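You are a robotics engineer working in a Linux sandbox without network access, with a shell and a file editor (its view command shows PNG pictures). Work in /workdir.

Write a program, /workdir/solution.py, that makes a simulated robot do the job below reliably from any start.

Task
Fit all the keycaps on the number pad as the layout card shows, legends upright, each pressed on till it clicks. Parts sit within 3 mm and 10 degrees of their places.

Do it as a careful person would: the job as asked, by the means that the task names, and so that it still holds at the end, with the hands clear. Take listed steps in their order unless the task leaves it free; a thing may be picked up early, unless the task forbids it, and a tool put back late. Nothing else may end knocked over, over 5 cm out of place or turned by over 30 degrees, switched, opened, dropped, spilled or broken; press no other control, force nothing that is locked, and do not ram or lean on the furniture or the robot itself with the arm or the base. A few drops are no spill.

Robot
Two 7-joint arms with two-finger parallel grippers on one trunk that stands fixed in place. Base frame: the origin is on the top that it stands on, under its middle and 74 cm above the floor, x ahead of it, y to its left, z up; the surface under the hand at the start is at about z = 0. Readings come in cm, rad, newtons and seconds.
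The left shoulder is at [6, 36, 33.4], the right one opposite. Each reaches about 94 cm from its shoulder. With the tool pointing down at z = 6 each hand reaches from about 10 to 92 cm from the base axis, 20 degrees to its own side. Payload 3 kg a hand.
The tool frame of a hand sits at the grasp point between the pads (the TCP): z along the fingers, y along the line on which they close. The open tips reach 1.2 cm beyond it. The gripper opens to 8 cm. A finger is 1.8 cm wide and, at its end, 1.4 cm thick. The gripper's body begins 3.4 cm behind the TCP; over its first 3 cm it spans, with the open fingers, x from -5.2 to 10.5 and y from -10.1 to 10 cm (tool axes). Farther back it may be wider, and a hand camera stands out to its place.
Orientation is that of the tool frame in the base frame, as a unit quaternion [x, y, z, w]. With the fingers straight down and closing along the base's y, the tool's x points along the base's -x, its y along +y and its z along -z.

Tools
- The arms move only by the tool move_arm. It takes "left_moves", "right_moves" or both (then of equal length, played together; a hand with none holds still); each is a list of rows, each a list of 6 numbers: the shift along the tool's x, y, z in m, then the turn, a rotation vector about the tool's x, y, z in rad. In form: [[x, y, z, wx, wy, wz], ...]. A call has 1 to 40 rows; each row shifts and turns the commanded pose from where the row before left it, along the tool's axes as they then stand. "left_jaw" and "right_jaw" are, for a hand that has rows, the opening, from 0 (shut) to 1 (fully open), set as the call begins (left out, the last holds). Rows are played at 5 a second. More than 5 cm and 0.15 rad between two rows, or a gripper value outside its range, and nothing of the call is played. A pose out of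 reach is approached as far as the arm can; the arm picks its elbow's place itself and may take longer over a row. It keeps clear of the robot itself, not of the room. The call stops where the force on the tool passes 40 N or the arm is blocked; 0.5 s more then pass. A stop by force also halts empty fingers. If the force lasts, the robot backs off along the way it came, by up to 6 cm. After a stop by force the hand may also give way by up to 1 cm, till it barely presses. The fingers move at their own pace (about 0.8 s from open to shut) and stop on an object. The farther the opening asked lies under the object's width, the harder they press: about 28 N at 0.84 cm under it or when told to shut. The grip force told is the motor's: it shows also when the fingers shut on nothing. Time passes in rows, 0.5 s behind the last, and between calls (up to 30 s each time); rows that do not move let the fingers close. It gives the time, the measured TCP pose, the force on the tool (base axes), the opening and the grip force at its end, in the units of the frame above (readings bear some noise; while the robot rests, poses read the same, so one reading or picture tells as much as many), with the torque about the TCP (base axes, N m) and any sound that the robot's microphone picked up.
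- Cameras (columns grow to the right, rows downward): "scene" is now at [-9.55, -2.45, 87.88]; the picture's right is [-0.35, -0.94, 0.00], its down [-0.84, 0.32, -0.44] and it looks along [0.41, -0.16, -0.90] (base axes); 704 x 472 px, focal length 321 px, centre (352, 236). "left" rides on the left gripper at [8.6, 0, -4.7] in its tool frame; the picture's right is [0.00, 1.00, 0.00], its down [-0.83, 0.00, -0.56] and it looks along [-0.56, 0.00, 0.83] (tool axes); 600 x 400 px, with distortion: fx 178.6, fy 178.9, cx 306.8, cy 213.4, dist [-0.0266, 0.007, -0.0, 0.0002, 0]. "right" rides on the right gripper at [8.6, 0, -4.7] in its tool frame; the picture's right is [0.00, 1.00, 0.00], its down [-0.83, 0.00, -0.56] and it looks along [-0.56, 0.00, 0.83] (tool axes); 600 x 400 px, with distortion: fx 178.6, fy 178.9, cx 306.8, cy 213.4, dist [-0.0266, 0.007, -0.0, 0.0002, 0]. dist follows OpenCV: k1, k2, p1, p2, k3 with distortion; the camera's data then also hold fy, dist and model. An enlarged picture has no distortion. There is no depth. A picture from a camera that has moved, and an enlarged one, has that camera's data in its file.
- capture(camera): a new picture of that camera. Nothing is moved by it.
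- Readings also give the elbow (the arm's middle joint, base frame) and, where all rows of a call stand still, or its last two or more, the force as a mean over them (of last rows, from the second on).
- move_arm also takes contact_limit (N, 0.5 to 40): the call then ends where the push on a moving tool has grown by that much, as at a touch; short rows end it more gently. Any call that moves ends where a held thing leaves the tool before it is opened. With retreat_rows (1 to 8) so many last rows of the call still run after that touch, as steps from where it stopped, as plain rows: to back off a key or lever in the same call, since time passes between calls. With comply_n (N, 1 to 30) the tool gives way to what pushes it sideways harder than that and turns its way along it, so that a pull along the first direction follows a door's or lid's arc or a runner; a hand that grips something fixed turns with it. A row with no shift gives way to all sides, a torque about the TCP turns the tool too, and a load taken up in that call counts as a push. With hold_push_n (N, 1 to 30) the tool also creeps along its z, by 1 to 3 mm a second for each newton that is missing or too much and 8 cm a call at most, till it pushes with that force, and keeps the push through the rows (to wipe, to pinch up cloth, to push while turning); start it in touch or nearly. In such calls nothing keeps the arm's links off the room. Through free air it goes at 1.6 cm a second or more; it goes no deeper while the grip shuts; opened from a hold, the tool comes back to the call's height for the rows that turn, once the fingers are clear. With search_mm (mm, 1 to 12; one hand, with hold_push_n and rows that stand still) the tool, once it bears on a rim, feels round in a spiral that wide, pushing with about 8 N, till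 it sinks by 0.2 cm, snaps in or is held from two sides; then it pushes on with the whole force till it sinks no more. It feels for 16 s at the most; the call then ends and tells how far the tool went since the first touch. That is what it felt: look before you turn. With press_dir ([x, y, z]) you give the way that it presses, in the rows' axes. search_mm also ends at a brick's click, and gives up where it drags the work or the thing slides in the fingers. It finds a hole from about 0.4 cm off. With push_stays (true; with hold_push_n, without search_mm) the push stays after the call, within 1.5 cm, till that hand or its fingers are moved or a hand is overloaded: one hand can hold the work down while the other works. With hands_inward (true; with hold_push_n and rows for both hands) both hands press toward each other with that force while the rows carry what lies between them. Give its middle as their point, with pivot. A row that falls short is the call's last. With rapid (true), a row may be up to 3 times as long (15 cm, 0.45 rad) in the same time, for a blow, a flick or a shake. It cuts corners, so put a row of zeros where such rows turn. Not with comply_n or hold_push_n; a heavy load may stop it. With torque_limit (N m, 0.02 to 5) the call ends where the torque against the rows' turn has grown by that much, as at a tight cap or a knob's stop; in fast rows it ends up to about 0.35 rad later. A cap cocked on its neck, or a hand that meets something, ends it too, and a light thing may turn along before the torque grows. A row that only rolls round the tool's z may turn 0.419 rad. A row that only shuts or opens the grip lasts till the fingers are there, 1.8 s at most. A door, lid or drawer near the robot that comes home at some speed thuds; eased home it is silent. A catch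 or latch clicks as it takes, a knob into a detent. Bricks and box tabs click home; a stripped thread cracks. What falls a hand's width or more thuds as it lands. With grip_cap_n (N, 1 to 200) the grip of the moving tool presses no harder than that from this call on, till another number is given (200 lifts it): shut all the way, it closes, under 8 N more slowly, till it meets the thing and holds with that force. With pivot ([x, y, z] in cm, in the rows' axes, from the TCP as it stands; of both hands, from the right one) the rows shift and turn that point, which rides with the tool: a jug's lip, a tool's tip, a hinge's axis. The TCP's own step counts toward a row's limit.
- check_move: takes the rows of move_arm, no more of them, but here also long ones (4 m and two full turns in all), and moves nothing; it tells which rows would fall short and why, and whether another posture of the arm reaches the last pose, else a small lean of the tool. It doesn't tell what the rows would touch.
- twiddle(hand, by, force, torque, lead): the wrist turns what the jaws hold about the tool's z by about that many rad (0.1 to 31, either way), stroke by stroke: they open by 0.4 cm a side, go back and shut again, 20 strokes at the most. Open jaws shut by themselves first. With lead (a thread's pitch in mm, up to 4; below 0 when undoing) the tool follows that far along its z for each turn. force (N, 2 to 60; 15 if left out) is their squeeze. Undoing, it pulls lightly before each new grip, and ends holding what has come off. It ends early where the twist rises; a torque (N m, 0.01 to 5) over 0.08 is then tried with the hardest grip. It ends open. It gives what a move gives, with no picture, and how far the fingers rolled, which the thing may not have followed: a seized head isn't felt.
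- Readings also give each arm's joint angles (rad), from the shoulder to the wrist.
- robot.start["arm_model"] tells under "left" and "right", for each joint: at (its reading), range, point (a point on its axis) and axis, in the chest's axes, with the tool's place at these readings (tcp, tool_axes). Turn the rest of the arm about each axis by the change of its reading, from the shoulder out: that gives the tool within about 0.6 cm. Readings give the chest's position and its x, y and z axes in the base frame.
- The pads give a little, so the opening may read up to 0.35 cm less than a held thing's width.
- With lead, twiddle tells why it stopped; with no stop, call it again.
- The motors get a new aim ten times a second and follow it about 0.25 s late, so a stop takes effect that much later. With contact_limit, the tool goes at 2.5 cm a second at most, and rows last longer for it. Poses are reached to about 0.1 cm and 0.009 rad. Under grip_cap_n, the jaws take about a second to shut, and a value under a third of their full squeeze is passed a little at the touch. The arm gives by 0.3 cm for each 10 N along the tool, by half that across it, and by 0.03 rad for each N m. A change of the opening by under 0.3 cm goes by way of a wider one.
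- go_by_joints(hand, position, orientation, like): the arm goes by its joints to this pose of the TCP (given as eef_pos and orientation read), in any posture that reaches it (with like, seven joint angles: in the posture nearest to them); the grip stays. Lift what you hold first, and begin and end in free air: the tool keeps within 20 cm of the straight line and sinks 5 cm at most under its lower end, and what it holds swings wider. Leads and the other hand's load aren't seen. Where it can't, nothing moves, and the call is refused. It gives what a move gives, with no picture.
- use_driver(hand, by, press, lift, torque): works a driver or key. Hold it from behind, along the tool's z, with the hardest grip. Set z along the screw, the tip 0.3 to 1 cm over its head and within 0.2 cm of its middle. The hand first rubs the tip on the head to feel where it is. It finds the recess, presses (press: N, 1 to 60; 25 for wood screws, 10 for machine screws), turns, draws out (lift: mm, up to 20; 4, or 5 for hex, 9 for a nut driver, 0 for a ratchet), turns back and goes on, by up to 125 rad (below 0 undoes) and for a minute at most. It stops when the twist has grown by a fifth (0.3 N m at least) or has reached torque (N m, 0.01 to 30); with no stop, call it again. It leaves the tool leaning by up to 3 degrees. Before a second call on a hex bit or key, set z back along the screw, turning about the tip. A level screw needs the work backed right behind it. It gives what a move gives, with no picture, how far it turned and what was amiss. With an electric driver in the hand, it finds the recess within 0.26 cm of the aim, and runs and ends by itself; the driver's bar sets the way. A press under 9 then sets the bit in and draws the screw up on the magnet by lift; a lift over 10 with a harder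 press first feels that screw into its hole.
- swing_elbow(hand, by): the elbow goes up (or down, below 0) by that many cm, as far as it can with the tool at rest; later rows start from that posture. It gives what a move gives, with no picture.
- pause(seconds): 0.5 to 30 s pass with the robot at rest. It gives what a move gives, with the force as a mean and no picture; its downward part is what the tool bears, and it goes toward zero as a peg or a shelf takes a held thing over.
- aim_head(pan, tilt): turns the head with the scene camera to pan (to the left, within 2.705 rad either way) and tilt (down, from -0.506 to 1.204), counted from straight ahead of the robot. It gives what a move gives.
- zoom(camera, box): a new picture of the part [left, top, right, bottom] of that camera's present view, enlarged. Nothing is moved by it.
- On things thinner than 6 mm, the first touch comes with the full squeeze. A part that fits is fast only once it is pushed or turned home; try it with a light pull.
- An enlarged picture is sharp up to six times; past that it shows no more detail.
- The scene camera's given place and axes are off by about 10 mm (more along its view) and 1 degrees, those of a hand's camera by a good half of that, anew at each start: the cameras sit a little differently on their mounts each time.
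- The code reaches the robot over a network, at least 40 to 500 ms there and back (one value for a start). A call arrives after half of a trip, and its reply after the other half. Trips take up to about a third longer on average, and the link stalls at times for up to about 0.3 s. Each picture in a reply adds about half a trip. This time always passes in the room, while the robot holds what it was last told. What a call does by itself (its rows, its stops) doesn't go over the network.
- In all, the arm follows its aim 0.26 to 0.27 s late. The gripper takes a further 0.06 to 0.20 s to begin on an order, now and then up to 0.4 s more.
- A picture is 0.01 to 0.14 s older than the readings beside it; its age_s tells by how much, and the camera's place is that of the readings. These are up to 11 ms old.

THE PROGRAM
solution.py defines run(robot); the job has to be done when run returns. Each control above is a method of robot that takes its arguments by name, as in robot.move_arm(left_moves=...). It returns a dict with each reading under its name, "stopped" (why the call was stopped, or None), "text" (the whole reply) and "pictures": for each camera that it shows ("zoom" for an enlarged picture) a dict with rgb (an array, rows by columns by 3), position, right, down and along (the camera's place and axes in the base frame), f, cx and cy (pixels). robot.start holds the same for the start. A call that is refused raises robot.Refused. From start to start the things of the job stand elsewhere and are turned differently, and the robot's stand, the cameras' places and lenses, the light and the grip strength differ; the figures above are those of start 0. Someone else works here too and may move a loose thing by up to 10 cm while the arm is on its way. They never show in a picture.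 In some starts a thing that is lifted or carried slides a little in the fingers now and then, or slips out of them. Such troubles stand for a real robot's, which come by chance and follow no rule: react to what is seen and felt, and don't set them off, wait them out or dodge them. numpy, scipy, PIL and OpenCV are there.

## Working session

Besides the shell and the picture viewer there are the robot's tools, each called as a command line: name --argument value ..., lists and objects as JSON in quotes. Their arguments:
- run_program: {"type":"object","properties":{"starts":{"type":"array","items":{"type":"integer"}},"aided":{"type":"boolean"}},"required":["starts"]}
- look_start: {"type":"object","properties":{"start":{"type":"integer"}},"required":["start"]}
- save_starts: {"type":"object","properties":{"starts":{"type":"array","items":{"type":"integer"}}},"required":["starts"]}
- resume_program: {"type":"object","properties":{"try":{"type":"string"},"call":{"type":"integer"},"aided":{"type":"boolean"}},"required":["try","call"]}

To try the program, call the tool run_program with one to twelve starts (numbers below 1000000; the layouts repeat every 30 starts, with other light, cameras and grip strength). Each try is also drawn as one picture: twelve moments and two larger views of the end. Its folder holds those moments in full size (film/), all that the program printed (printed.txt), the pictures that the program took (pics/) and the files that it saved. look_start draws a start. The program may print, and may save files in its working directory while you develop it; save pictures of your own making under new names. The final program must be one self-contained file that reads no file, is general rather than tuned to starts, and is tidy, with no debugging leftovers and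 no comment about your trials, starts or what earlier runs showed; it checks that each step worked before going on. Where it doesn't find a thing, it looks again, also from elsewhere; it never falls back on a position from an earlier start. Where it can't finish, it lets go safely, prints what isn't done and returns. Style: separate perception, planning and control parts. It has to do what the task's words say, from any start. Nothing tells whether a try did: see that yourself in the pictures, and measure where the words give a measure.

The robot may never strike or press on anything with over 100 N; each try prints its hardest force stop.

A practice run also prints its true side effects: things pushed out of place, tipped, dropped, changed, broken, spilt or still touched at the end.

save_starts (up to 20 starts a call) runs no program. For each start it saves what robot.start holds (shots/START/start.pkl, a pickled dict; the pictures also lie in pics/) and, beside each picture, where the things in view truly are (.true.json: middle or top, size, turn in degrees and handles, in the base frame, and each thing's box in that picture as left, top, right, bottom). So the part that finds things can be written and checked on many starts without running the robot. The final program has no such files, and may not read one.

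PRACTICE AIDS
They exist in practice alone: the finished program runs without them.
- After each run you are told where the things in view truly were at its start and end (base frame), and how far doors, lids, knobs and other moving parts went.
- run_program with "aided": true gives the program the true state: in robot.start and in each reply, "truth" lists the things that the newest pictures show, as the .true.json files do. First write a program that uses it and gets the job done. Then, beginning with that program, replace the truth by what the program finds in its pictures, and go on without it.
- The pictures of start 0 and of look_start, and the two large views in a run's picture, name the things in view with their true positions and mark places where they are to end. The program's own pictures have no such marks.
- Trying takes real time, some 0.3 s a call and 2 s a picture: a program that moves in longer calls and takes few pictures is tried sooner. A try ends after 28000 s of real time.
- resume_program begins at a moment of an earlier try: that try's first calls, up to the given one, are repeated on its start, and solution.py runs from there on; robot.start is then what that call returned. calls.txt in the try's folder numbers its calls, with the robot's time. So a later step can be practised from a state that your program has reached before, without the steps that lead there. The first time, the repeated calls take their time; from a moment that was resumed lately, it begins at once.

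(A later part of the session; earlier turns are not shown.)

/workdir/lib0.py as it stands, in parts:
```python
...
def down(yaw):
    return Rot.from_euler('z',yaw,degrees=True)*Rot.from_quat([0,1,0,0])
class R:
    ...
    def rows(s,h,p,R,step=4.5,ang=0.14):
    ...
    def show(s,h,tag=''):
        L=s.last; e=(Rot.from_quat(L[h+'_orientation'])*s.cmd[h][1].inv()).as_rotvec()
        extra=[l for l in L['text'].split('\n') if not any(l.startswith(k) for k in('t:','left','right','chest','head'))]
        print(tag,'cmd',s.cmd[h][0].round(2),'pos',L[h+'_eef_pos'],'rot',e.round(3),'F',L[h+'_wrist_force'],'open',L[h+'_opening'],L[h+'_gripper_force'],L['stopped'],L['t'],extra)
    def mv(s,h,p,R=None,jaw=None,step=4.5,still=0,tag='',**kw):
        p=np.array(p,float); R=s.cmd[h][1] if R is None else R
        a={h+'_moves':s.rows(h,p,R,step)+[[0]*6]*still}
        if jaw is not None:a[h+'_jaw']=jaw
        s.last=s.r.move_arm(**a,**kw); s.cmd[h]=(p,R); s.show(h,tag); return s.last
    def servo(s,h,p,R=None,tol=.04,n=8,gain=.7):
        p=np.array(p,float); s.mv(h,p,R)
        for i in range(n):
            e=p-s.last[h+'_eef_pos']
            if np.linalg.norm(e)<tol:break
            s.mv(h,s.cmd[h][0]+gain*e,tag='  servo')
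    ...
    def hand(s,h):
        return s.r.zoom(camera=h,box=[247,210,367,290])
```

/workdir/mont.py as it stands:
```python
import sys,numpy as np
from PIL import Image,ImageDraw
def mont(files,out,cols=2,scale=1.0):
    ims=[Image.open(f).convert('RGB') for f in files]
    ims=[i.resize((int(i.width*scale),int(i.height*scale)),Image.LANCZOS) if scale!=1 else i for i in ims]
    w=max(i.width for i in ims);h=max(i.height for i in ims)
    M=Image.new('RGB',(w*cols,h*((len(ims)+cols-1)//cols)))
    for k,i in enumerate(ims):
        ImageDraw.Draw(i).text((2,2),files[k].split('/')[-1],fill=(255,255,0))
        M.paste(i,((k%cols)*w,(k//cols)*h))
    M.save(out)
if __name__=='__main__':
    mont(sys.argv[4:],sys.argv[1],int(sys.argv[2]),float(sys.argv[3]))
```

run_program --starts '[1]'

```text
start 1: the program ran to its end; ended at 122 s after 97 calls; force stops 0; side effects: none; picture: runs/006_start1/film.png
truly, at the start (base frame, cm): number pad middle [27.8, 3.5, 1.1], turned -90.0 degrees; num lock keycap middle [16.2, 23.0, 0.6], turned 180.0 degrees; slash keycap middle [11.3, 6.8, 0.6], turned -29.0 degrees; star keycap middle [42.4, -7.9, 0.6], turned 83.0 degrees; minus keycap middle [38.9, -0.9, 0.6], turned 103.0 degrees; seven keycap middle [32.1, -19.5, 1.0], turned 179.0 degrees; eight keycap middle [43.0, 12.8, 0.6], turned 95.0 degrees; nine keycap middle [33.4, 12.6, 1.0], turned -59.0 degrees; plus keycap middle [32.6, -9.1, 1.0], turned -85.0 degrees; four keycap middle [35.0, -30.5, 0.6], turned -173.0 degrees; five keycap middle [15.6, 12.4, 0.6], turned -148.0 degrees; six keycap middle [38.3, 6.9, 0.6], turned -85.0 degrees; one keycap middle [7.6, 13.8, 0.6], turned -14.0 degrees; two keycap middle [14.8, -3.8, 0.6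], turned -56.0 degrees; three keycap middle [43.9, 26.3, 0.6], turned 169.0 degrees; enter keycap middle [35.6, 17.1, 1.0], turned 110.0 degrees
truly, at the end (base frame, cm): number pad middle [22.5, 1.4, 1.1], turned -89.0 degrees; num lock keycap middle [16.2, 23.0, 0.6], turned 180.0 degrees; slash keycap middle [11.3, 6.8, 0.6], turned -29.0 degrees; star keycap middle [42.4, -7.9, 0.6], turned 83.0 degrees; minus keycap middle [38.9, -0.9, 0.6], turned 103.0 degrees; seven keycap middle [32.1, -19.5, 1.0], turned 179.0 degrees; eight keycap middle [43.0, 12.8, 0.6], turned 95.0 degrees; plus keycap middle [32.6, -9.1, 1.0], turned -85.0 degrees; four keycap middle [35.0, -30.5, 0.6], turned -173.0 degrees; five keycap middle [15.6, 12.4, 0.6], turned -148.0 degrees; six keycap middle [38.3, 6.9, 0.6], turned -85.0 degrees; one keycap middle [7.6, 13.8, 0.6], turned -14.0 degrees; two keycap middle [14.8, -3.8, 0.6], turned -56.0 degrees; three keycap middle [43.9, 26.3, 0.6], turned 169.0 degrees; enter keycap middle [35.6, 17.1, 1.0], turned 110.0 degrees; zero keycap middle [22.8, -13.2, 1.0], turned -94.0 degrees
e 95.2 []
  servo cmd [27.47  2.37  6.66] pos [27.3, 2.49, 4.33] rot [0.    0.    0.002] F [-0.2, 0.5, -0.4] open 0.0 1.8 None 96.1 []
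  servo cmd [27.53  2.43  6.74] pos [27.43, 2.62, 4.45] rot [ 0.    -0.002  0.004] F [0.1, 0.0, 0.8] open 0.0 2.2 None 97.0 []
press cmd [27.53  2.43  6.64] pos [27.4, 2.6, 4.26] rot [0.    0.    0.004] F [-0.6, 0.0, 0.8] open 0.0 2.1 None 98.4 []
press cmd [27.53  2.43  6.54] pos [27.41, 2.61, 4.27] rot [0.    0.    0.004] F [0.4, 0.8, -0.2] open 0.0 2.3 None 99.7 []
press cmd [27.53  2.43  6.44] pos [27.42, 2.62, 4.18] rot [0.    0.    0.004] F [0.4, 0.1, -0.8] open 0.0 1.6 None 100.9 []
press cmd [27.53  2.43  6.34] pos [27.41, 2.61, 4.08] rot [0.    0.    0.004] F [0.1, 0.4, 0.4] open 0.0 2.0 None 102.2 []
press cmd [27.53  2.43  6.24] pos [27.41, 2.6, 3.91] rot [0.    0.    0.004] F [-0.8, -0.6, -0.2] open 0.0 2.3 None 103.6 []
press cmd [27.53  2.43  6.14] pos [27.42, 2.58, 3.83] rot [0.    0.    0.004] F [-0.7, -0.4, 0.1] open 0.0 2.5 None 104.9 []
press cmd [27.53  2.43  6.04] pos [27.42, 2.59, 3.72] rot [0.    0.    0.004] F [-0.7, -0.4, 0.1] open 0.0 2.0 None 106.2 []
press cmd [27.53  2.43  5.94] pos [27.42, 2.59, 3.72] rot [0.    0.    0.004] F [0.3, 0.1, 0.5] open 0.0 2.3 None 107.4 []
press cmd [27.53  2.43  5.84] pos [27.44, 2.54, 3.56] rot [0.    0.    0.004] F [0.9, 0.4, -0.3] open 0.0 2.4 None 108.9 []
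press cmd [27.53  2.43  5.74] pos [27.44, 2.55, 3.44] rot [0.    0.    0.004] F [0.2, -0.2, -0.4] open 0.0 2.0 None 110.1 []
press cmd [27.53  2.43  5.64] pos [27.46, 2.57, 3.31] rot [0.    0.    0.004] F [-0.9, 0.6, 0.1] open 0.0 1.7 None 111.4 []
press cmd [27.53  2.43  5.54] pos [27.45, 2.55, 3.22] rot [0.    0.    0.002] F [-1.1, 1.0, 0.2] open 0.0 2.1 None 112.7 []
press cmd [27.53  2.43  5.44] pos [27.47, 2.54, 3.13] rot [ 0.    -0.002  0.004] F [1.3, 0.1, 0.9] open 0.0 2.4 None 114.1 []
press cmd [27.53  2.43  5.34] pos [27.48, 2.53, 3.06] rot [-0.002 -0.002  0.004] F [3.8, 0.7, 1.1] open 0.0 1.8 None 115.5 []
press cmd [27.53  2.43  5.24] pos [27.55, 2.64, 2.91] rot [-0.002 -0.002  0.004] F [2.4, -0.9, 1.5] open 0.0 1.6 None 116.7 []
press cmd [27.53  2.43  5.14] pos [27.57, 2.6, 2.81] rot [ 0.    -0.002  0.002] F [0.5, 0.6, 3.3] open 0.0 1.9 None 118.0 []
open cmd [27.53  2.43  5.14] pos [27.58, 2.61, 2.81] rot [0.    0.    0.002] F [-0.3, 0.7, 3.9] open 2.82 0.1 None 120.0 []
 cmd [27.53  2.43  7.14] pos [27.54, 2.66, 4.84] rot [-0.002 -0.002  0.002] F [-0.3, 0.4, -0.7] open 2.77 0.1 None 121.0 []
```

```bash
cd /workdir; cat runs/006_start1/printed.txt | cut -c1-190 | head -72;  python3 mont.py pics/m.png 3 0.7 $(ls runs/006_start1/pics/*zoom.png | head -9)
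```

```text
go cmd [29.1   1.66  5.9 ] pos [28.96, 1.65, 5.93] rot [ 0.005 -0.003  0.001] F [0.1, -0.3, 0.3] open 8.0 0.1 None 2.7 []
  dither cmd [29.1   1.66  5.9 ] pos [29.15, 1.63, 5.91] rot [ 0.005 -0.003  0.003] F [-0.4, -0.1, 0.7] open 8.0 0.1 None 8.2 []
go cmd [30.51  6.8   7.26] pos [30.61, 6.84, 7.17] rot [-0.002 -0.002  0.002] F [-0.5, -0.3, 0.4] open 8.0 0.1 None 10.0 []
  dither cmd [30.51  6.8   7.26] pos [30.64, 6.79, 7.16] rot [ 0.    -0.002 -0.002] F [-0.8, -0.5, 0.2] open 8.0 0.1 None 15.5 []
go cmd [28.35  6.98  7.76] pos [28.43, 6.92, 7.71] rot [-0.001 -0.004 -0.003] F [-0.8, 0.5, 0.3] open 8.0 0.1 None 17.3 []
  dither cmd [28.35  6.98  7.76] pos [28.41, 7.01, 7.75] rot [-0.001 -0.004  0.003] F [-0.3, 0.7, 0.7] open 8.0 0.2 None 22.8 []
go cmd [30.86 -0.23  7.55] pos [31.07, -0.36, 7.8] rot [ 0.004 -0.001 -0.002] F [0.8, 0.5, 0.0] open 8.0 0.1 None 23.9 []
  dither cmd [30.86 -0.23  7.55] pos [30.91, -0.19, 7.57] rot [-0.    -0.002 -0.004] F [-0.2, -0.5, -0.8] open 8.0 0.0 None 29.4 []
go cmd [30.91  3.83  6.52] pos [30.9, 3.8, 6.5] rot [-0.002 -0.002  0.001] F [0.5, 0.5, 0.3] open 8.0 0.2 None 30.4 []
  dither cmd [30.91  3.83  6.52] pos [30.92, 3.71, 6.51] rot [-0.    -0.002 -0.001] F [0.5, 0.0, -0.2] open 8.0 0.1 None 35.9 []
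go cmd [24.23  0.49  7.41] pos [24.27, 0.51, 7.19] rot [ 0.    -0.006  0.004] F [-0.3, -0.3, 0.3] open 8.0 0.0 None 36.9 []
  dither cmd [24.23  0.49  7.41] pos [24.35, 0.52, 7.37] rot [-0.002 -0.004  0.   ] F [-0.1, 0.0, 1.0] open 8.0 0.1 None 42.4 []
target [28.92308089  2.56942043  8.19330385]
 cmd [28.92  2.57  8.19] pos [29.22, 2.58, 8.05] rot [-0.     0.002  0.004] F [-0.5, -0.1, -0.3] open 8.0 0.2 None 43.6 []
  servo cmd [28.77  2.56  8.26] pos [28.99, 2.54, 8.16] rot [0.    0.    0.002] F [0.0, -0.1, -0.6] open 8.0 0.1 None 44.5 []
  servo cmd [28.74  2.58  8.28] pos [29.0, 2.54, 8.16] rot [0.    0.    0.002] F [-0.7, 0.7, -0.2] open 8.0 0.0 None 45.4 []
  servo cmd [28.7   2.59  8.3 ] pos [28.92, 2.52, 8.16] rot [0.    0.    0.002] F [0.1, -0.4, 0.2] open 8.0 0.0 None 46.2 []
  servo cmd [28.7   2.62  8.31] pos [28.8, 2.6, 8.27] rot [0.    0.    0.002] F [0.1, 1.6, 0.2] open 8.0 0.1 None 47.1 []
  servo cmd [28.77  2.6   8.28] pos [28.89, 2.62, 8.13] rot [0.    0.    0.002] F [0.1, 0.8, -0.1] open 8.0 0.0 None 48.0 []
  servo cmd [28.78  2.58  8.31] pos [28.89, 2.62, 8.15] rot [0.    0.    0.002] F [-0.6, 0.3, -0.1] open 8.0 0.1 None 48.8 []
  servo cmd [28.8   2.55  8.33] pos [28.88, 2.6, 8.25] rot [0.    0.    0.002] F [-0.6, 1.2, -1.1] open 8.0 0.1 None 49.7 []
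  servo cmd [28.82  2.54  8.3 ] pos [28.92, 2.46, 8.12] rot [0.    0.    0.002] F [-0.3, 0.5, 0.6] open 8.0 0.0 None 50.5 []
target [29.48433588  4.70367421  7.45227215]
 cmd [29.48  4.7   7.45] pos [29.62, 4.63, 7.36] rot [-0.004  0.    -0.002] F [-0.2, -0.1, 0.1] open 8.0 0.0 None 52.2 []
  servo cmd [29.35  4.78  7.54] pos [29.51, 4.61, 7.47] rot [-0.002  0.     0.002] F [-0.1, 0.0, -0.5] open 8.0 0.1 None 53.1 []
  servo cmd [29.32  4.87  7.53] pos [29.48, 4.78, 7.43] rot [-0.002  0.     0.002] F [0.6, -0.6, -1.0] open 8.0 0.0 None 53.9 []
  servo cmd [29.33  4.79  7.55] pos [29.38, 4.73, 7.54] rot [-0.002 -0.002  0.002] F [0.6, -0.3, 0.1] open 8.0 0.1 None 54.8 []
  servo cmd [29.43  4.77  7.46] pos [29.5, 4.68, 7.56] rot [-0.002  0.     0.002] F [-0.3, 0.0, -0.2] open 8.0 0.0 None 55.7 []
  servo cmd [29.42  4.79  7.35] pos [29.49, 4.7, 7.41] rot [-0.002  0.     0.002] F [0.0, 0.1, -0.2] open 8.0 0.1 None 56.5 []
  servo cmd [29.41  4.8   7.4 ] pos [29.36, 4.69, 7.31] rot [-0.002  0.     0.   ] F [0.0, 0.3, 0.5] open 8.0 0.1 None 57.4 []
  servo cmd [29.53  4.81  7.54] pos [29.51, 4.78, 7.45] rot [-0.002  0.     0.002] F [-0.5, 0.4, -0.4] open 8.0 0.0 None 58.3 []
  servo cmd [29.51  4.73  7.54] pos [29.54, 4.65, 7.45] rot [-0.002  0.     0.002] F [0.8, -0.8, -0.5] open 8.0 0.0 None 59.1 []
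target [25.08077204  5.27190672  7.06085037]
 cmd [25.08  5.27  7.06] pos [25.05, 5.23, 6.68] rot [-0.002 -0.002  0.   ] F [0.2, 0.7, -0.8] open 8.0 0.1 None 60.0 []
  servo cmd [25.1   5.29  7.25] pos [25.12, 5.21, 7.02] rot [-0.002  0.002  0.002] F [-0.5, -0.9, 0.7] open 8.0 0.1 None 60.9 []
  servo cmd [25.08  5.32  7.27] pos [25.1, 5.27, 7.0] rot [-0.002  0.002  0.002] F [0.0, 0.1, 0.2] open 8.0 0.1 None 61.8 []
  servo cmd [25.07  5.32  7.3 ] pos [25.13, 5.28, 7.16] rot [-0.002  0.002  0.002] F [0.4, 0.1, -0.9] open 8.0 0.1 None 62.6 []
  servo cmd [25.04  5.32  7.25] pos [25.13, 5.29, 7.15] rot [-0.002  0.002  0.002] F [-0.1, -0.3, 0.1] open 8.0 0.0 None 63.5 []
  servo cmd [25.02  5.31  7.21] pos [25.11, 5.3, 7.03] rot [-0.002  0.002  0.002] F [0.0, -0.8, 0.7] open 8.0 0.1 None 64.6 []
  servo cmd [25.    5.3   7.22] pos [25.11, 5.3, 7.04] rot [-0.002  0.002  0.002] F [0.1, 0.5, -0.8] open 8.0 0.1 None 65.4 []
  servo cmd [24.99  5.28  7.23] pos [25.12, 5.2, 7.15] rot [-0.002  0.002  0.002] F [0.7, -0.1, -1.2] open 8.0 0.1 None 66.3 []
  servo cmd [24.97  5.32  7.19] pos [25.01, 5.17, 7.13] rot [-0.002  0.002  0.002] F [-0.8, -0.1, -0.1] open 8.0 0.0 None 67.1 []
target [27.88668287  6.61590267  8.04170444]
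 cmd [27.89  6.62  8.04] pos [27.87, 6.6, 8.08] rot [-0.002  0.004  0.003] F [-0.5, 0.2, 0.6] open 8.0 0.1 None 68.0 []
  servo cmd [27.9   6.63  8.  ] pos [27.84, 6.59, 8.09] rot [0.    0.002 0.001] F [-0.6, 0.7, 0.5] open 8.0 0.1 None 68.8 []
  servo cmd [27.95  6.66  7.96] pos [27.95, 6.59, 7.99] rot [0.    0.002 0.001] F [0.1, -0.9, 0.2] open 8.0 0.0 None 69.7 []
  servo cmd [27.89  6.68  8.01] pos [27.82, 6.68, 7.99] rot [0.    0.002 0.001] F [-0.4, 0.5, 0.2] open 8.0 0.0 None 70.6 []
  servo cmd [27.95  6.62  8.06] pos [27.84, 6.6, 7.99] rot [0.    0.002 0.001] F [0.4, 0.2, 0.2] open 8.0 0.0 None 71.5 []
  servo cmd [28.    6.64  8.11] pos [27.85, 6.46, 8.08] rot [0.    0.002 0.001] F [0.3, 0.1, -0.3] open 8.0 0.1 None 72.3 []
  servo cmd [28.04  6.79  8.07] pos [27.97, 6.65, 7.91] rot [0.    0.002 0.001] F [-0.5, 0.1, 0.4] open 8.0 0.0 None 73.2 []
  servo cmd [27.95  6.76  8.2 ] pos [27.98, 6.65, 8.07] rot [0.    0.002 0.001] F [-0.3, 0.4, 0.4] open 8.0 0.1 None 74.0 []
  servo cmd [27.86  6.72  8.18] pos [27.82, 6.64, 8.06] rot [0.    0.002 0.001] F [-0.8, -0.5, 0.4] open 8.0 0.1 None 74.9 []
 cmd [38.3  6.9  5. ] pos [37.91, 6.69, 4.7] rot [0.    0.    0.001] F [0.3, 0.1, -0.3] open 3.14 0.0 None 76.4 []
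 cmd [38.3   6.9   1.95] pos [37.9, 6.5, 1.7] rot [0.    0.    0.001] F [-0.9, -1.1, 0.3] open 3.14 0.1 None 77.3 []
  servo cmd [38.58  7.18  2.12] pos [38.24, 6.91, 1.88] rot [0.    0.    0.001] F [0.3, -0.3, -0.5] open 3.14 0.0 None 78.2 []
  servo cmd [38.62  7.17  2.17] pos [38.38, 6.92, 1.96] rot [0.    0.    0.001] F [0.1, 0.3, 1.1] open 3.14 0.0 None 79.1 []
  servo cmd [38.57  7.16  2.17] pos [38.46, 7.02, 1.96] rot [0.    0.    0.001] F [-0.3, -0.3, -0.3] open 3.14 0.2 None 80.0 []
  servo cmd [38.45  7.08  2.16] pos [38.35, 7.02, 2.06] rot [0.    0.    0.001] F [-0.1, 0.4, 0.5] open 3.14 0.0 None 80.8 []
  servo cmd [38.42  6.99  2.08] pos [38.37, 6.89, 2.03] rot [0.    0.    0.001] F [-0.6, 0.5, 0.8] open 3.14 0.2 None 81.7 []
  servo cmd [38.37  7.    2.03] pos [38.37, 6.9, 1.92] rot [0.    0.    0.001] F [0.2, 0.1, -0.1] open 3.14 0.0 None 82.6 []
  servo cmd [38.32  7.    2.05] pos [38.37, 6.91, 1.93] rot [0.    0.    0.001] F [-0.2, -0.5, 0.1] open 3.14 0.0 None 83.4 []
  servo cmd [38.27  6.99  2.06] pos [38.22, 6.91, 2.03] rot [0.    0.    0.001] F [-1.3, -0.2, 0.2] open 3.14 0.0 None 84.3 []
grip cmd [38.27  6.99  2.06] pos [38.29, 6.89, 2.28] rot [-0.004 -0.004  0.001] F [0.5, -1.5, 4.4] open 1.22 12.5 None 87.3 []
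 cmd [38.3  6.9  6. ] pos [38.24, 6.98, 3.73] rot [-0.004 -0.004  0.001] F [0.3, -0.9, 0.2] open 0.0 1.9 stopped in row 1 (left hand): the held thing left the tool; the commanded pose is now
 cmd [27.39  2.58  4.45] pos [27.74, 2.49, 2.82] rot [-0.002 -0.006  0.004] F [4.2, 2.8, 14.8] open 0.0 1.9 None 90.0 []
  servo cmd [27.15  2.64  5.59] pos [27.35, 2.7, 3.43] rot [-0.002 -0.004  0.004] F [4.0, -0.1, 0.5] open 0.0 2.3 None 90.8 []
  servo cmd [27.17  2.55  6.3 ] pos [27.2, 2.61, 4.02] rot [ 0.    -0.002  0.002] F [0.3, 0.2, -0.1] open 0.0 1.8 None 91.7 []
  servo cmd [27.31  2.53  6.61] pos [27.3, 2.63, 4.36] rot [ 0.    -0.002  0.004] F [0.6, 0.5, 0.1] open 0.0 2.0 None 92.6 []
  servo cmd [27.37  2.49  6.67] pos [27.3, 2.7, 4.47] rot [-0.002 -0.002  0.002] F [0.1, 0.5, 0.2] open 0.0 2.1 None 93.4 []
  servo cmd [27.43  2.41  6.66] pos [27.3, 2.59, 4.45] rot [0.    0.    0.004] F [0.8, 0.4, -0.6] open 0.0 2.4 None 94.3 []
  servo cmd [27.5   2.4   6.66] pos [27.43, 2.62, 4.45] rot [0.    0.    0.002] F [0.2, 0.3, -0.4] open 0.0 2.4 None 95.2 []
  servo cmd [27.47  2.37  6.66] pos [27.3, 2.49, 4.33] rot [0.    0.    0.002] F [-0.2, 0.5, -0.4] open 0.0 1.8 None 96.1 []
```

View /workdir/pics/m.png

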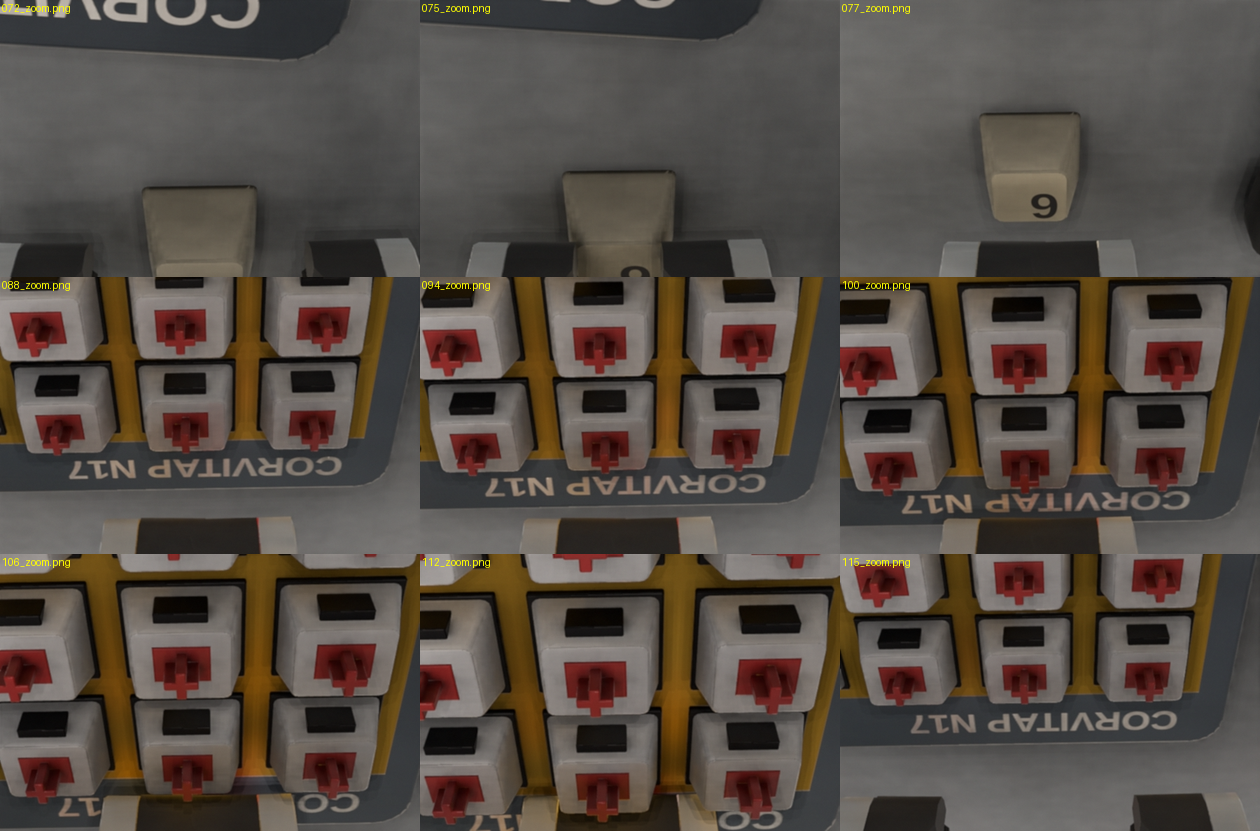

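```bash
cd /workdir; grep -a "held thing" runs/006_start1/printed.txt; python3 - <<'EOF'
s=open('lib0.py').read()
s=s.replace("s.last=s.r.move_arm(**a,**kw); s.cmd[h]=(p,R); s.show(h,tag); return s.last","""s.last=s.r.move_arm(**a,**kw); s.cmd[h]=(p,R); s.show(h,tag)
        if s.last['stopped']: s.cmd[h]=(np.array(s.last[h+'_eef_pos']),R)
        return s.last""")
s=s.replace("box=[247,210,367,290]","box=[247,225,367,305]")
open('lib0.py','w').write(s)
EOF
cat lib0.py > solution.py; cat >> solution.py <<'EOF'
def run(robot):
    r=R(robot); h='left'
    r.mv(h,[35,10,20],down(90),jaw=.3)
    # right camera looks at the left fingers from the side and from below
    r.mv('right',[35,-19,25],down(90),jaw=1)
    Rr=down(90)*Rot.from_rotvec([0,-0.75,0])
    print(robot.check_move(right_moves=r.rows('right',np.array([35,-6,17.]),Rr))['text'][:600])
    r.mv('right',[35,-6,17],Rr)
    def look(pt):
        c=robot.capture(camera='right')['pictures']['right']
        q=np.array(pt)-c['position']; z=q@c['along']; u=c['cx']+c['f']*(q@c['right'])/z; v=c['cy']+c['f']*(q@c['down'])/z
        u=np.clip(u,50,550);v=np.clip(v,34,366)
        robot.zoom(camera='right',box=[int(u-50),int(v-34),int(u+50),int(v+34)])
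    look([35,10,20])
    r.mv(h,[35,10,20],down(45),jaw=.5);look([35,10,20])
    robot.zoom(camera='left',box=[300,250,400,318])
    r.mv('right',[35,-30,25],down(0))
    r.mv(h,[38.3,6.9,8],down(5),jaw=.4)
    for tip,cap in [(.2,15),(.5,15),(.65,15),(.8,5),(.65,40),(.9,5)]:
        print('=====',tip,cap)
        r.mv(h,[38.3,6.9,3.5],jaw=.4)
        r.mv(h,[38.3,6.9,1.2+tip],step=.4)
        r.servo(h,[38.3,6.9,1.2+tip],tol=.07,n=4)
        r.mv(h,r.cmd[h][0],jaw=0,still=6,grip_cap_n=cap,tag='grip')
        z=r.cmd[h][0]
        L=r.mv(h,z+[0,0,1.5],step=.5)
        r.hand(h)
        if not L['stopped']:
            r.mv(h,r.cmd[h][0],still=30);r.hand(h)
            r.mv(h,z+[0,0,.1],step=.5)
            r.mv(h,z+[0,0,.1],jaw=.4,still=3)
    r.mv(h,[38.3,6.9,8],jaw=.4)
EOF
```

```text
 cmd [38.3  6.9  6. ] pos [38.24, 6.98, 3.73] rot [-0.004 -0.004  0.001] F [0.3, -0.9, 0.2] open 0.0 1.9 stopped in row 1 (left hand): the held thing left the tool; the commanded pose is now the measured one 88.5 ['stopped in row 1 (left hand): the held thing left the tool; the commanded pose is now the measured one']
```

run_program --starts '[1]'

```text
start 1: the program ran to its end; ended at 118 s after 77 calls; force stops 0; side effects: none; picture: runs/007_start1/film.png
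truly, at the start (base frame, cm): number pad middle [27.8, 3.5, 1.1], turned -90.0 degrees; num lock keycap middle [16.2, 23.0, 0.6], turned 180.0 degrees; slash keycap middle [11.3, 6.8, 0.6], turned -29.0 degrees; star keycap middle [42.4, -7.9, 0.6], turned 83.0 degrees; minus keycap middle [38.9, -0.9, 0.6], turned 103.0 degrees; seven keycap middle [32.1, -19.5, 1.0], turned 179.0 degrees; eight keycap middle [43.0, 12.8, 0.6], turned 95.0 degrees; nine keycap middle [33.4, 12.6, 1.0], turned -59.0 degrees; plus keycap middle [32.6, -9.1, 1.0], turned -85.0 degrees; four keycap middle [35.0, -30.5, 0.6], turned -173.0 degrees; five keycap middle [15.6, 12.4, 0.6], turned -148.0 degrees; six keycap middle [38.3, 6.9, 0.6], turned -85.0 degrees; one keycap middle [7.6, 13.8, 0.6], turned -14.0 degrees; two keycap middle [14.8, -3.8, 0.6], turned -56.0 degrees; three keycap middle [43.9, 26.3, 0.6], turned 169.0 degrees; enter keycap middle [35.6, 17.1, 1.0], turned 110.0 degrees
truly, at the end (base frame, cm): number pad middle [27.8, 3.5, 1.1], turned -90.0 degrees; num lock keycap middle [16.2, 23.0, 0.6], turned 180.0 degrees; slash keycap middle [11.3, 6.8, 0.6], turned -29.0 degrees; star keycap middle [42.4, -7.9, 0.6], turned 83.0 degrees; minus keycap middle [38.9, -0.9, 0.6], turned 103.0 degrees; seven keycap middle [32.1, -19.5, 1.0], turned 179.0 degrees; eight keycap middle [43.0, 12.8, 0.6], turned 95.0 degrees; nine keycap middle [33.4, 12.6, 1.0], turned -59.0 degrees; plus keycap middle [32.6, -9.1, 1.0], turned -85.0 degrees; four keycap middle [35.0, -30.5, 0.6], turned -173.0 degrees; five keycap middle [15.6, 12.4, 0.6], turned -148.0 degrees; six keycap middle [38.0, 6.9, 0.6], turned -85.0 degrees; one keycap middle [7.6, 13.8, 0.6], turned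 -14.0 degrees; two keycap middle [14.8, -3.8, 0.6], turned -56.0 degrees; three keycap middle [43.9, 26.3, 0.6], turned 169.0 degrees; enter keycap middle [35.6, 17.1, 1.0], turned 110.0 degrees
2  0.    -0.001] F [-0.8, -0.5, 0.4] open 3.19 0.1 None 88.3 []
  servo cmd [38.38  6.91  1.79] pos [38.26, 6.85, 1.79] rot [ 0.002  0.    -0.001] F [-0.2, 0.4, 0.7] open 3.19 0.0 None 89.1 []
  servo cmd [38.4   6.94  1.83] pos [38.27, 6.85, 1.81] rot [ 0.002  0.    -0.001] F [-1.1, 0.0, 0.3] open 3.19 0.1 None 90.0 []
  servo cmd [38.43  6.98  1.86] pos [38.37, 6.88, 1.8] rot [ 0.002  0.    -0.001] F [-0.1, 0.1, 0.0] open 3.19 0.1 None 90.9 []
grip cmd [38.43  6.98  1.86] pos [38.39, 6.86, 1.89] rot [ 0.002  0.    -0.001] F [0.2, 0.2, 1.5] open 1.4 20.9 None 93.4 []
 cmd [38.43  6.98  3.36] pos [38.21, 7.02, 2.61] rot [0.    0.    0.001] F [-0.7, -0.3, 0.4] open 0.0 16.3 stopped in row 3 (left hand): the held thing left the tool; the commanded pose is now the measured one 94.6 ['stopped in row 3 (left hand): the held thing left the tool; the commanded pose is now the measured one']
===== 0.9 5
 cmd [38.3  6.9  3.5] pos [38.31, 6.97, 3.44] rot [0.002 0.    0.001] F [0.4, 0.5, 0.4] open 3.18 0.1 None 96.3 []
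 cmd [38.3  6.9  2.1] pos [38.25, 6.82, 2.06] rot [ 0.002  0.    -0.001] F [0.8, 0.7, -0.6] open 3.18 0.1 None 97.8 []
 cmd [38.3  6.9  2.1] pos [38.26, 6.83, 2.08] rot [ 0.002  0.    -0.001] F [-0.5, 0.2, 0.1] open 3.18 0.0 None 98.7 []
  servo cmd [38.33  6.95  2.11] pos [38.26, 6.83, 2.08] rot [ 0.002  0.    -0.001] F [0.1, 0.3, -0.4] open 3.18 0.1 None 99.5 []
  servo cmd [38.36  7.    2.13] pos [38.35, 7.03, 2.07] rot [0.002 0.    0.001] F [0.2, -0.6, 0.7] open 3.18 0.0 None 100.4 []
  servo cmd [38.32  6.91  2.15] pos [38.34, 6.93, 2.2] rot [0.002 0.    0.001] F [-0.4, -0.4, 0.2] open 3.18 0.1 None 101.3 []
  servo cmd [38.29  6.89  2.08] pos [38.33, 6.89, 2.1] rot [ 0.002  0.    -0.001] F [0.1, -0.2, 0.0] open 3.18 0.2 None 102.2 []
grip cmd [38.29  6.89  2.08] pos [38.34, 6.89, 2.12] rot [ 0.002  0.    -0.001] F [-0.3, -0.7, 1.6] open 1.33 4.3 None 105.4 []
 cmd [38.29  6.89  3.58] pos [38.37, 6.81, 3.55] rot [0.002 0.    0.001] F [-0.3, -1.3, -0.2] open 1.33 4.2 None 106.7 []
 cmd [38.29  6.89  3.58] pos [38.4, 6.81, 3.58] rot [ 0.002  0.    -0.001] F [-0.5, 0.0, 0.2] open 1.33 4.4 None 113.8 []
 cmd [38.29  6.89  2.18] pos [38.4, 6.9, 2.18] rot [0.002 0.    0.001] F [0.4, -0.2, 0.1] open 1.33 4.5 None 115.4 []
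 cmd [38.29  6.89  2.18] pos [38.39, 6.9, 2.18] rot [0.002 0.    0.001] F [0.3, 0.4, 0.2] open 3.19 0.1 None 117.0 []
 cmd [38.3  6.9  8. ] pos [38.43, 7.03, 7.86] rot [0.    0.    0.001] F [0.5, -0.2, -0.1] open 3.19 0.1 None 118.1 []
```

```bash
cd /workdir; cat runs/007_start1/printed.txt | grep -v servo | cut -c1-175 | head -72;  python3 mont.py pics/m.png 3 0.8 $(ls runs/007_start1/pics/*zoom.png | head -15)
```

```text
 cmd [35. 10. 20.] pos [34.94, 10.01, 20.11] rot [-0.001 -0.004  0.003] F [-0.1, -0.1, 0.0] open 2.38 0.0 None 3.3 []
 cmd [ 35. -19.  25.] pos [35.1, -19.1, 25.08] rot [-0.    -0.003  0.003] F [0.2, 0.6, -0.1] open 8.02 0.1 None 6.3 []
every row is in reach
 cmd [35. -6. 17.] pos [35.15, -5.86, 16.88] rot [-0.003 -0.004  0.002] F [0.0, -0.3, 0.4] open 8.02 0.1 None 8.3 []
 cmd [35. 10. 20.] pos [34.96, 10.11, 20.1] rot [-0.001 -0.003 -0.001] F [-0.4, -0.9, 0.1] open 3.98 0.0 None 10.7 []
 cmd [ 35. -30.  25.] pos [34.82, -30.2, 25.13] rot [ 0.002 -0.004  0.   ] F [0.1, -0.2, 0.3] open 8.02 0.1 None 14.7 []
 cmd [38.3  6.9  8. ] pos [38.6, 6.84, 7.86] rot [-0.     0.002 -0.003] F [-0.6, -0.8, -0.4] open 3.17 0.0 None 16.4 []
===== 0.2 15
 cmd [38.3  6.9  3.5] pos [38.73, 6.91, 3.76] rot [-0.     0.004  0.001] F [-0.3, -0.6, 0.3] open 3.17 0.1 None 17.2 []
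 cmd [38.3  6.9  1.4] pos [38.35, 6.78, 1.43] rot [-0.     0.002  0.003] F [0.2, 0.2, 0.2] open 3.17 0.0 None 19.1 []
 cmd [38.3  6.9  1.4] pos [38.35, 6.79, 1.42] rot [-0.     0.002  0.003] F [0.1, -0.2, 0.9] open 3.17 0.0 None 19.9 []
grip cmd [38.26  6.98  1.39] pos [38.42, 6.88, 1.51] rot [-0.002 -0.     0.001] F [-0.8, 2.1, 5.5] open 1.61 13.3 None 23.5 []
 cmd [38.26  6.98  2.89] pos [38.23, 6.96, 2.87] rot [-0.002 -0.     0.001] F [-0.3, -1.4, -0.2] open 1.5 9.7 None 24.9 []
 cmd [38.26  6.98  2.89] pos [38.23, 6.96, 2.87] rot [-0.002 -0.     0.001] F [0.7, 0.5, -0.5] open 1.43 11.6 None 32.0 []
 cmd [38.26  6.98  1.49] pos [38.29, 6.93, 1.86] rot [0.    0.    0.001] F [-1.6, 2.5, 12.4] open 1.43 11.6 None 33.5 []
 cmd [38.26  6.98  1.49] pos [38.3, 6.92, 1.9] rot [0.    0.    0.001] F [-0.1, 0.1, 0.6] open 3.17 0.2 None 36.2 []
===== 0.5 15
 cmd [38.3  6.9  3.5] pos [38.31, 7.03, 3.46] rot [0.    0.    0.001] F [0.6, 0.6, -0.2] open 3.17 0.0 None 37.0 []
 cmd [38.3  6.9  1.7] pos [38.31, 6.94, 1.74] rot [-0.     0.002  0.001] F [0.1, 0.4, 0.2] open 3.17 0.0 None 38.7 []
 cmd [38.3  6.9  1.7] pos [38.31, 6.93, 1.77] rot [0.    0.    0.001] F [0.0, 0.0, -0.6] open 3.17 0.0 None 39.6 []
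grip cmd [38.29  6.88  1.65] pos [38.33, 6.91, 1.75] rot [0.    0.    0.001] F [-1.2, 0.0, 1.6] open 1.5 13.8 None 43.1 []
 cmd [38.29  6.88  3.15] pos [38.3, 6.79, 3.08] rot [0.    0.    0.001] F [0.3, 0.4, -0.6] open 1.41 11.6 None 44.3 []
 cmd [38.29  6.88  3.15] pos [38.29, 6.79, 3.06] rot [0.    0.    0.001] F [0.4, 0.2, 0.2] open 1.41 11.6 None 51.4 []
 cmd [38.29  6.88  1.75] pos [38.3, 6.95, 1.88] rot [0.    0.    0.001] F [-0.6, 2.5, 4.9] open 1.41 11.7 None 52.9 []
 cmd [38.29  6.88  1.75] pos [38.31, 6.94, 1.98] rot [0.    0.    0.001] F [0.5, -0.3, 0.0] open 3.19 0.1 None 55.6 []
===== 0.65 15
 cmd [38.3  6.9  3.5] pos [38.32, 6.92, 3.6] rot [0.    0.    0.001] F [-0.1, 0.9, 0.1] open 3.19 0.0 None 56.5 []
 cmd [38.3   6.9   1.85] pos [38.17, 6.95, 1.81] rot [0.    0.    0.001] F [-0.1, -0.2, -0.8] open 3.19 0.0 None 58.1 []
 cmd [38.3   6.9   1.85] pos [38.18, 6.95, 1.84] rot [0.    0.    0.001] F [-0.5, -0.3, -0.6] open 3.19 0.1 None 59.0 []
grip cmd [38.38  6.86  1.86] pos [38.32, 6.87, 1.89] rot [0.002 0.    0.001] F [0.8, -0.4, 2.7] open 1.4 13.1 None 62.8 []
 cmd [38.38  6.86  3.36] pos [38.27, 6.88, 2.58] rot [ 0.002  0.    -0.001] F [0.5, -0.8, 0.4] open 0.0 16.9 stopped in row 4 (left hand): the held thing left the tool; the co
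===== 0.8 5
 cmd [38.3  6.9  3.5] pos [38.27, 6.91, 3.43] rot [ 0.002  0.    -0.001] F [0.3, 0.0, 0.3] open 3.2 0.0 None 65.7 []
 cmd [38.3  6.9  2. ] pos [38.39, 6.95, 1.93] rot [ 0.002  0.    -0.001] F [0.0, -0.8, 0.7] open 3.2 0.1 None 67.2 []
 cmd [38.3  6.9  2. ] pos [38.39, 6.95, 1.95] rot [ 0.002  0.    -0.001] F [0.1, 0.5, -0.8] open 3.2 0.0 None 68.1 []
grip cmd [38.24  6.86  2.04] pos [38.31, 6.95, 2.02] rot [ 0.002  0.    -0.001] F [-0.2, 0.1, -1.1] open 1.37 5.1 None 72.4 []
 cmd [38.24  6.86  3.54] pos [38.14, 6.9, 3.55] rot [ 0.002  0.    -0.001] F [-0.8, 0.1, 0.6] open 1.37 5.1 None 73.7 []
 cmd [38.24  6.86  3.54] pos [38.17, 6.91, 3.55] rot [ 0.002  0.    -0.001] F [0.0, -0.2, -0.5] open 1.37 5.5 None 80.7 []
 cmd [38.24  6.86  2.14] pos [38.21, 6.83, 2.22] rot [ 0.002  0.    -0.001] F [-0.1, -0.4, 0.3] open 1.37 5.3 None 82.2 []
 cmd [38.24  6.86  2.14] pos [38.2, 6.82, 2.21] rot [ 0.002  0.    -0.001] F [0.0, -0.4, 0.3] open 3.19 0.0 None 84.0 []
===== 0.65 40
 cmd [38.3  6.9  3.5] pos [38.24, 6.82, 3.66] rot [ 0.     0.    -0.001] F [0.3, 0.1, -0.4] open 3.19 0.1 None 84.9 []
 cmd [38.3   6.9   1.85] pos [38.25, 6.94, 1.91] rot [ 0.002  0.    -0.001] F [-0.5, 0.1, 0.4] open 3.19 0.0 None 86.6 []
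 cmd [38.3   6.9   1.85] pos [38.24, 6.95, 1.89] rot [ 0.002  0.    -0.001] F [-0.5, 0.3, -0.2] open 3.19 0.1 None 87.4 []
grip cmd [38.43  6.98  1.86] pos [38.39, 6.86, 1.89] rot [ 0.002  0.    -0.001] F [0.2, 0.2, 1.5] open 1.4 20.9 None 93.4 []
 cmd [38.43  6.98  3.36] pos [38.21, 7.02, 2.61] rot [0.    0.    0.001] F [-0.7, -0.3, 0.4] open 0.0 16.3 stopped in row 3 (left hand): the held thing left the tool; the comm
===== 0.9 5
 cmd [38.3  6.9  3.5] pos [38.31, 6.97, 3.44] rot [0.002 0.    0.001] F [0.4, 0.5, 0.4] open 3.18 0.1 None 96.3 []
 cmd [38.3  6.9  2.1] pos [38.25, 6.82, 2.06] rot [ 0.002  0.    -0.001] F [0.8, 0.7, -0.6] open 3.18 0.1 None 97.8 []
 cmd [38.3  6.9  2.1] pos [38.26, 6.83, 2.08] rot [ 0.002  0.    -0.001] F [-0.5, 0.2, 0.1] open 3.18 0.0 None 98.7 []
grip cmd [38.29  6.89  2.08] pos [38.34, 6.89, 2.12] rot [ 0.002  0.    -0.001] F [-0.3, -0.7, 1.6] open 1.33 4.3 None 105.4 []
 cmd [38.29  6.89  3.58] pos [38.37, 6.81, 3.55] rot [0.002 0.    0.001] F [-0.3, -1.3, -0.2] open 1.33 4.2 None 106.7 []
 cmd [38.29  6.89  3.58] pos [38.4, 6.81, 3.58] rot [ 0.002  0.    -0.001] F [-0.5, 0.0, 0.2] open 1.33 4.4 None 113.8 []
 cmd [38.29  6.89  2.18] pos [38.4, 6.9, 2.18] rot [0.002 0.    0.001] F [0.4, -0.2, 0.1] open 1.33 4.5 None 115.4 []
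 cmd [38.29  6.89  2.18] pos [38.39, 6.9, 2.18] rot [0.002 0.    0.001] F [0.3, 0.4, 0.2] open 3.19 0.1 None 117.0 []
 cmd [38.3  6.9  8. ] pos [38.43, 7.03, 7.86] rot [0.    0.    0.001] F [0.5, -0.2, -0.1] open 3.19 0.1 None 118.1 []
```

View /workdir/pics/m.png

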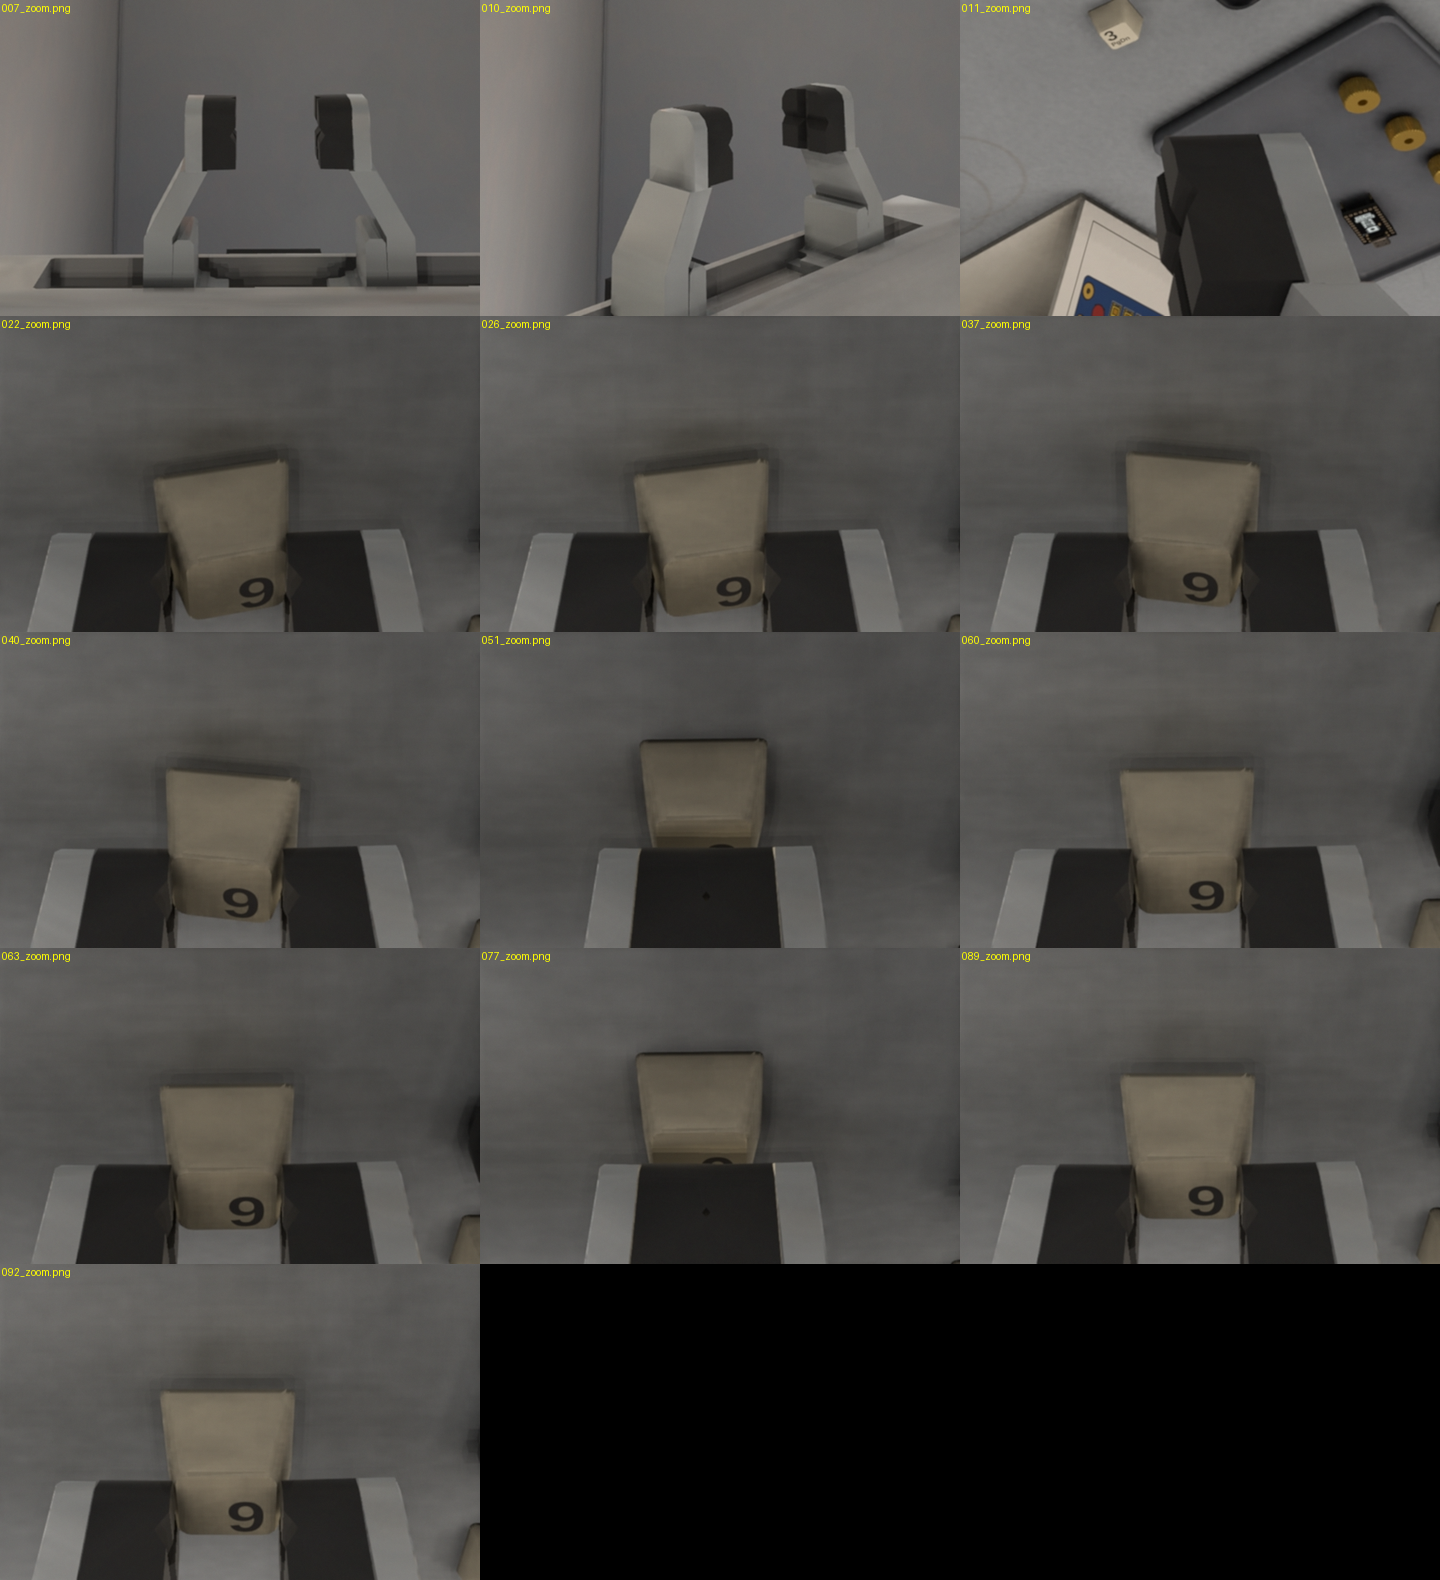

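```bash
cd /workdir; cat lib0.py > solution.py; cat >> solution.py <<'EOF'
def run(robot):
    r=R(robot); h='left'
    def pick(x,y,yaw,z0=0,tip=.8,cap=5):
        r.mv(h,[x,y,8],down(yaw),jaw=.35)
        r.mv(h,[x,y,3.5+z0],step=1)
        r.mv(h,[x,y,1.2+tip+z0],step=.3)
        r.servo(h,[x,y,1.2+tip+z0],tol=.07,n=4)
        r.mv(h,r.cmd[h][0],jaw=0,still=6,grip_cap_n=cap,tag='grip')
        off=np.array(r.last[h+'_eef_pos'])-[x,y,z0]
        r.mv(h,[x,y,7],step=1);r.hand(h)
        return down(yaw).inv().apply(off)
    def slot(c,rr): return np.array([27.39+(2-rr)*1.905,3.52-(c-1.5)*1.905,0])
    off=pick(38.3,6.9,5)
    T=slot(2,2)+down(0).apply(off)
    r.mv(h,T+[0,0,4],down(0),step=2)
    r.servo(h,T+[0,0,2.5],down(0),n=4);r.hand(h)
    for i in range(22):
        r.mv(h,r.cmd[h][0]-[0,0,.1],still=3,tag='press')
        if i%3==2:r.hand(h)
        if r.last[h+'_wrist_force'][2]>18:break
    r.hand(h)
    r.mv(h,r.cmd[h][0]+[0,0,.3],still=2,tag='ease')
    r.mv(h,r.cmd[h][0],jaw=.3,still=4,tag='open')
    r.mv(h,T+[0,0,4],step=1)
    robot.zoom(camera='left',box=[240,170,370,260])
EOF
```

```text
(no output)
```

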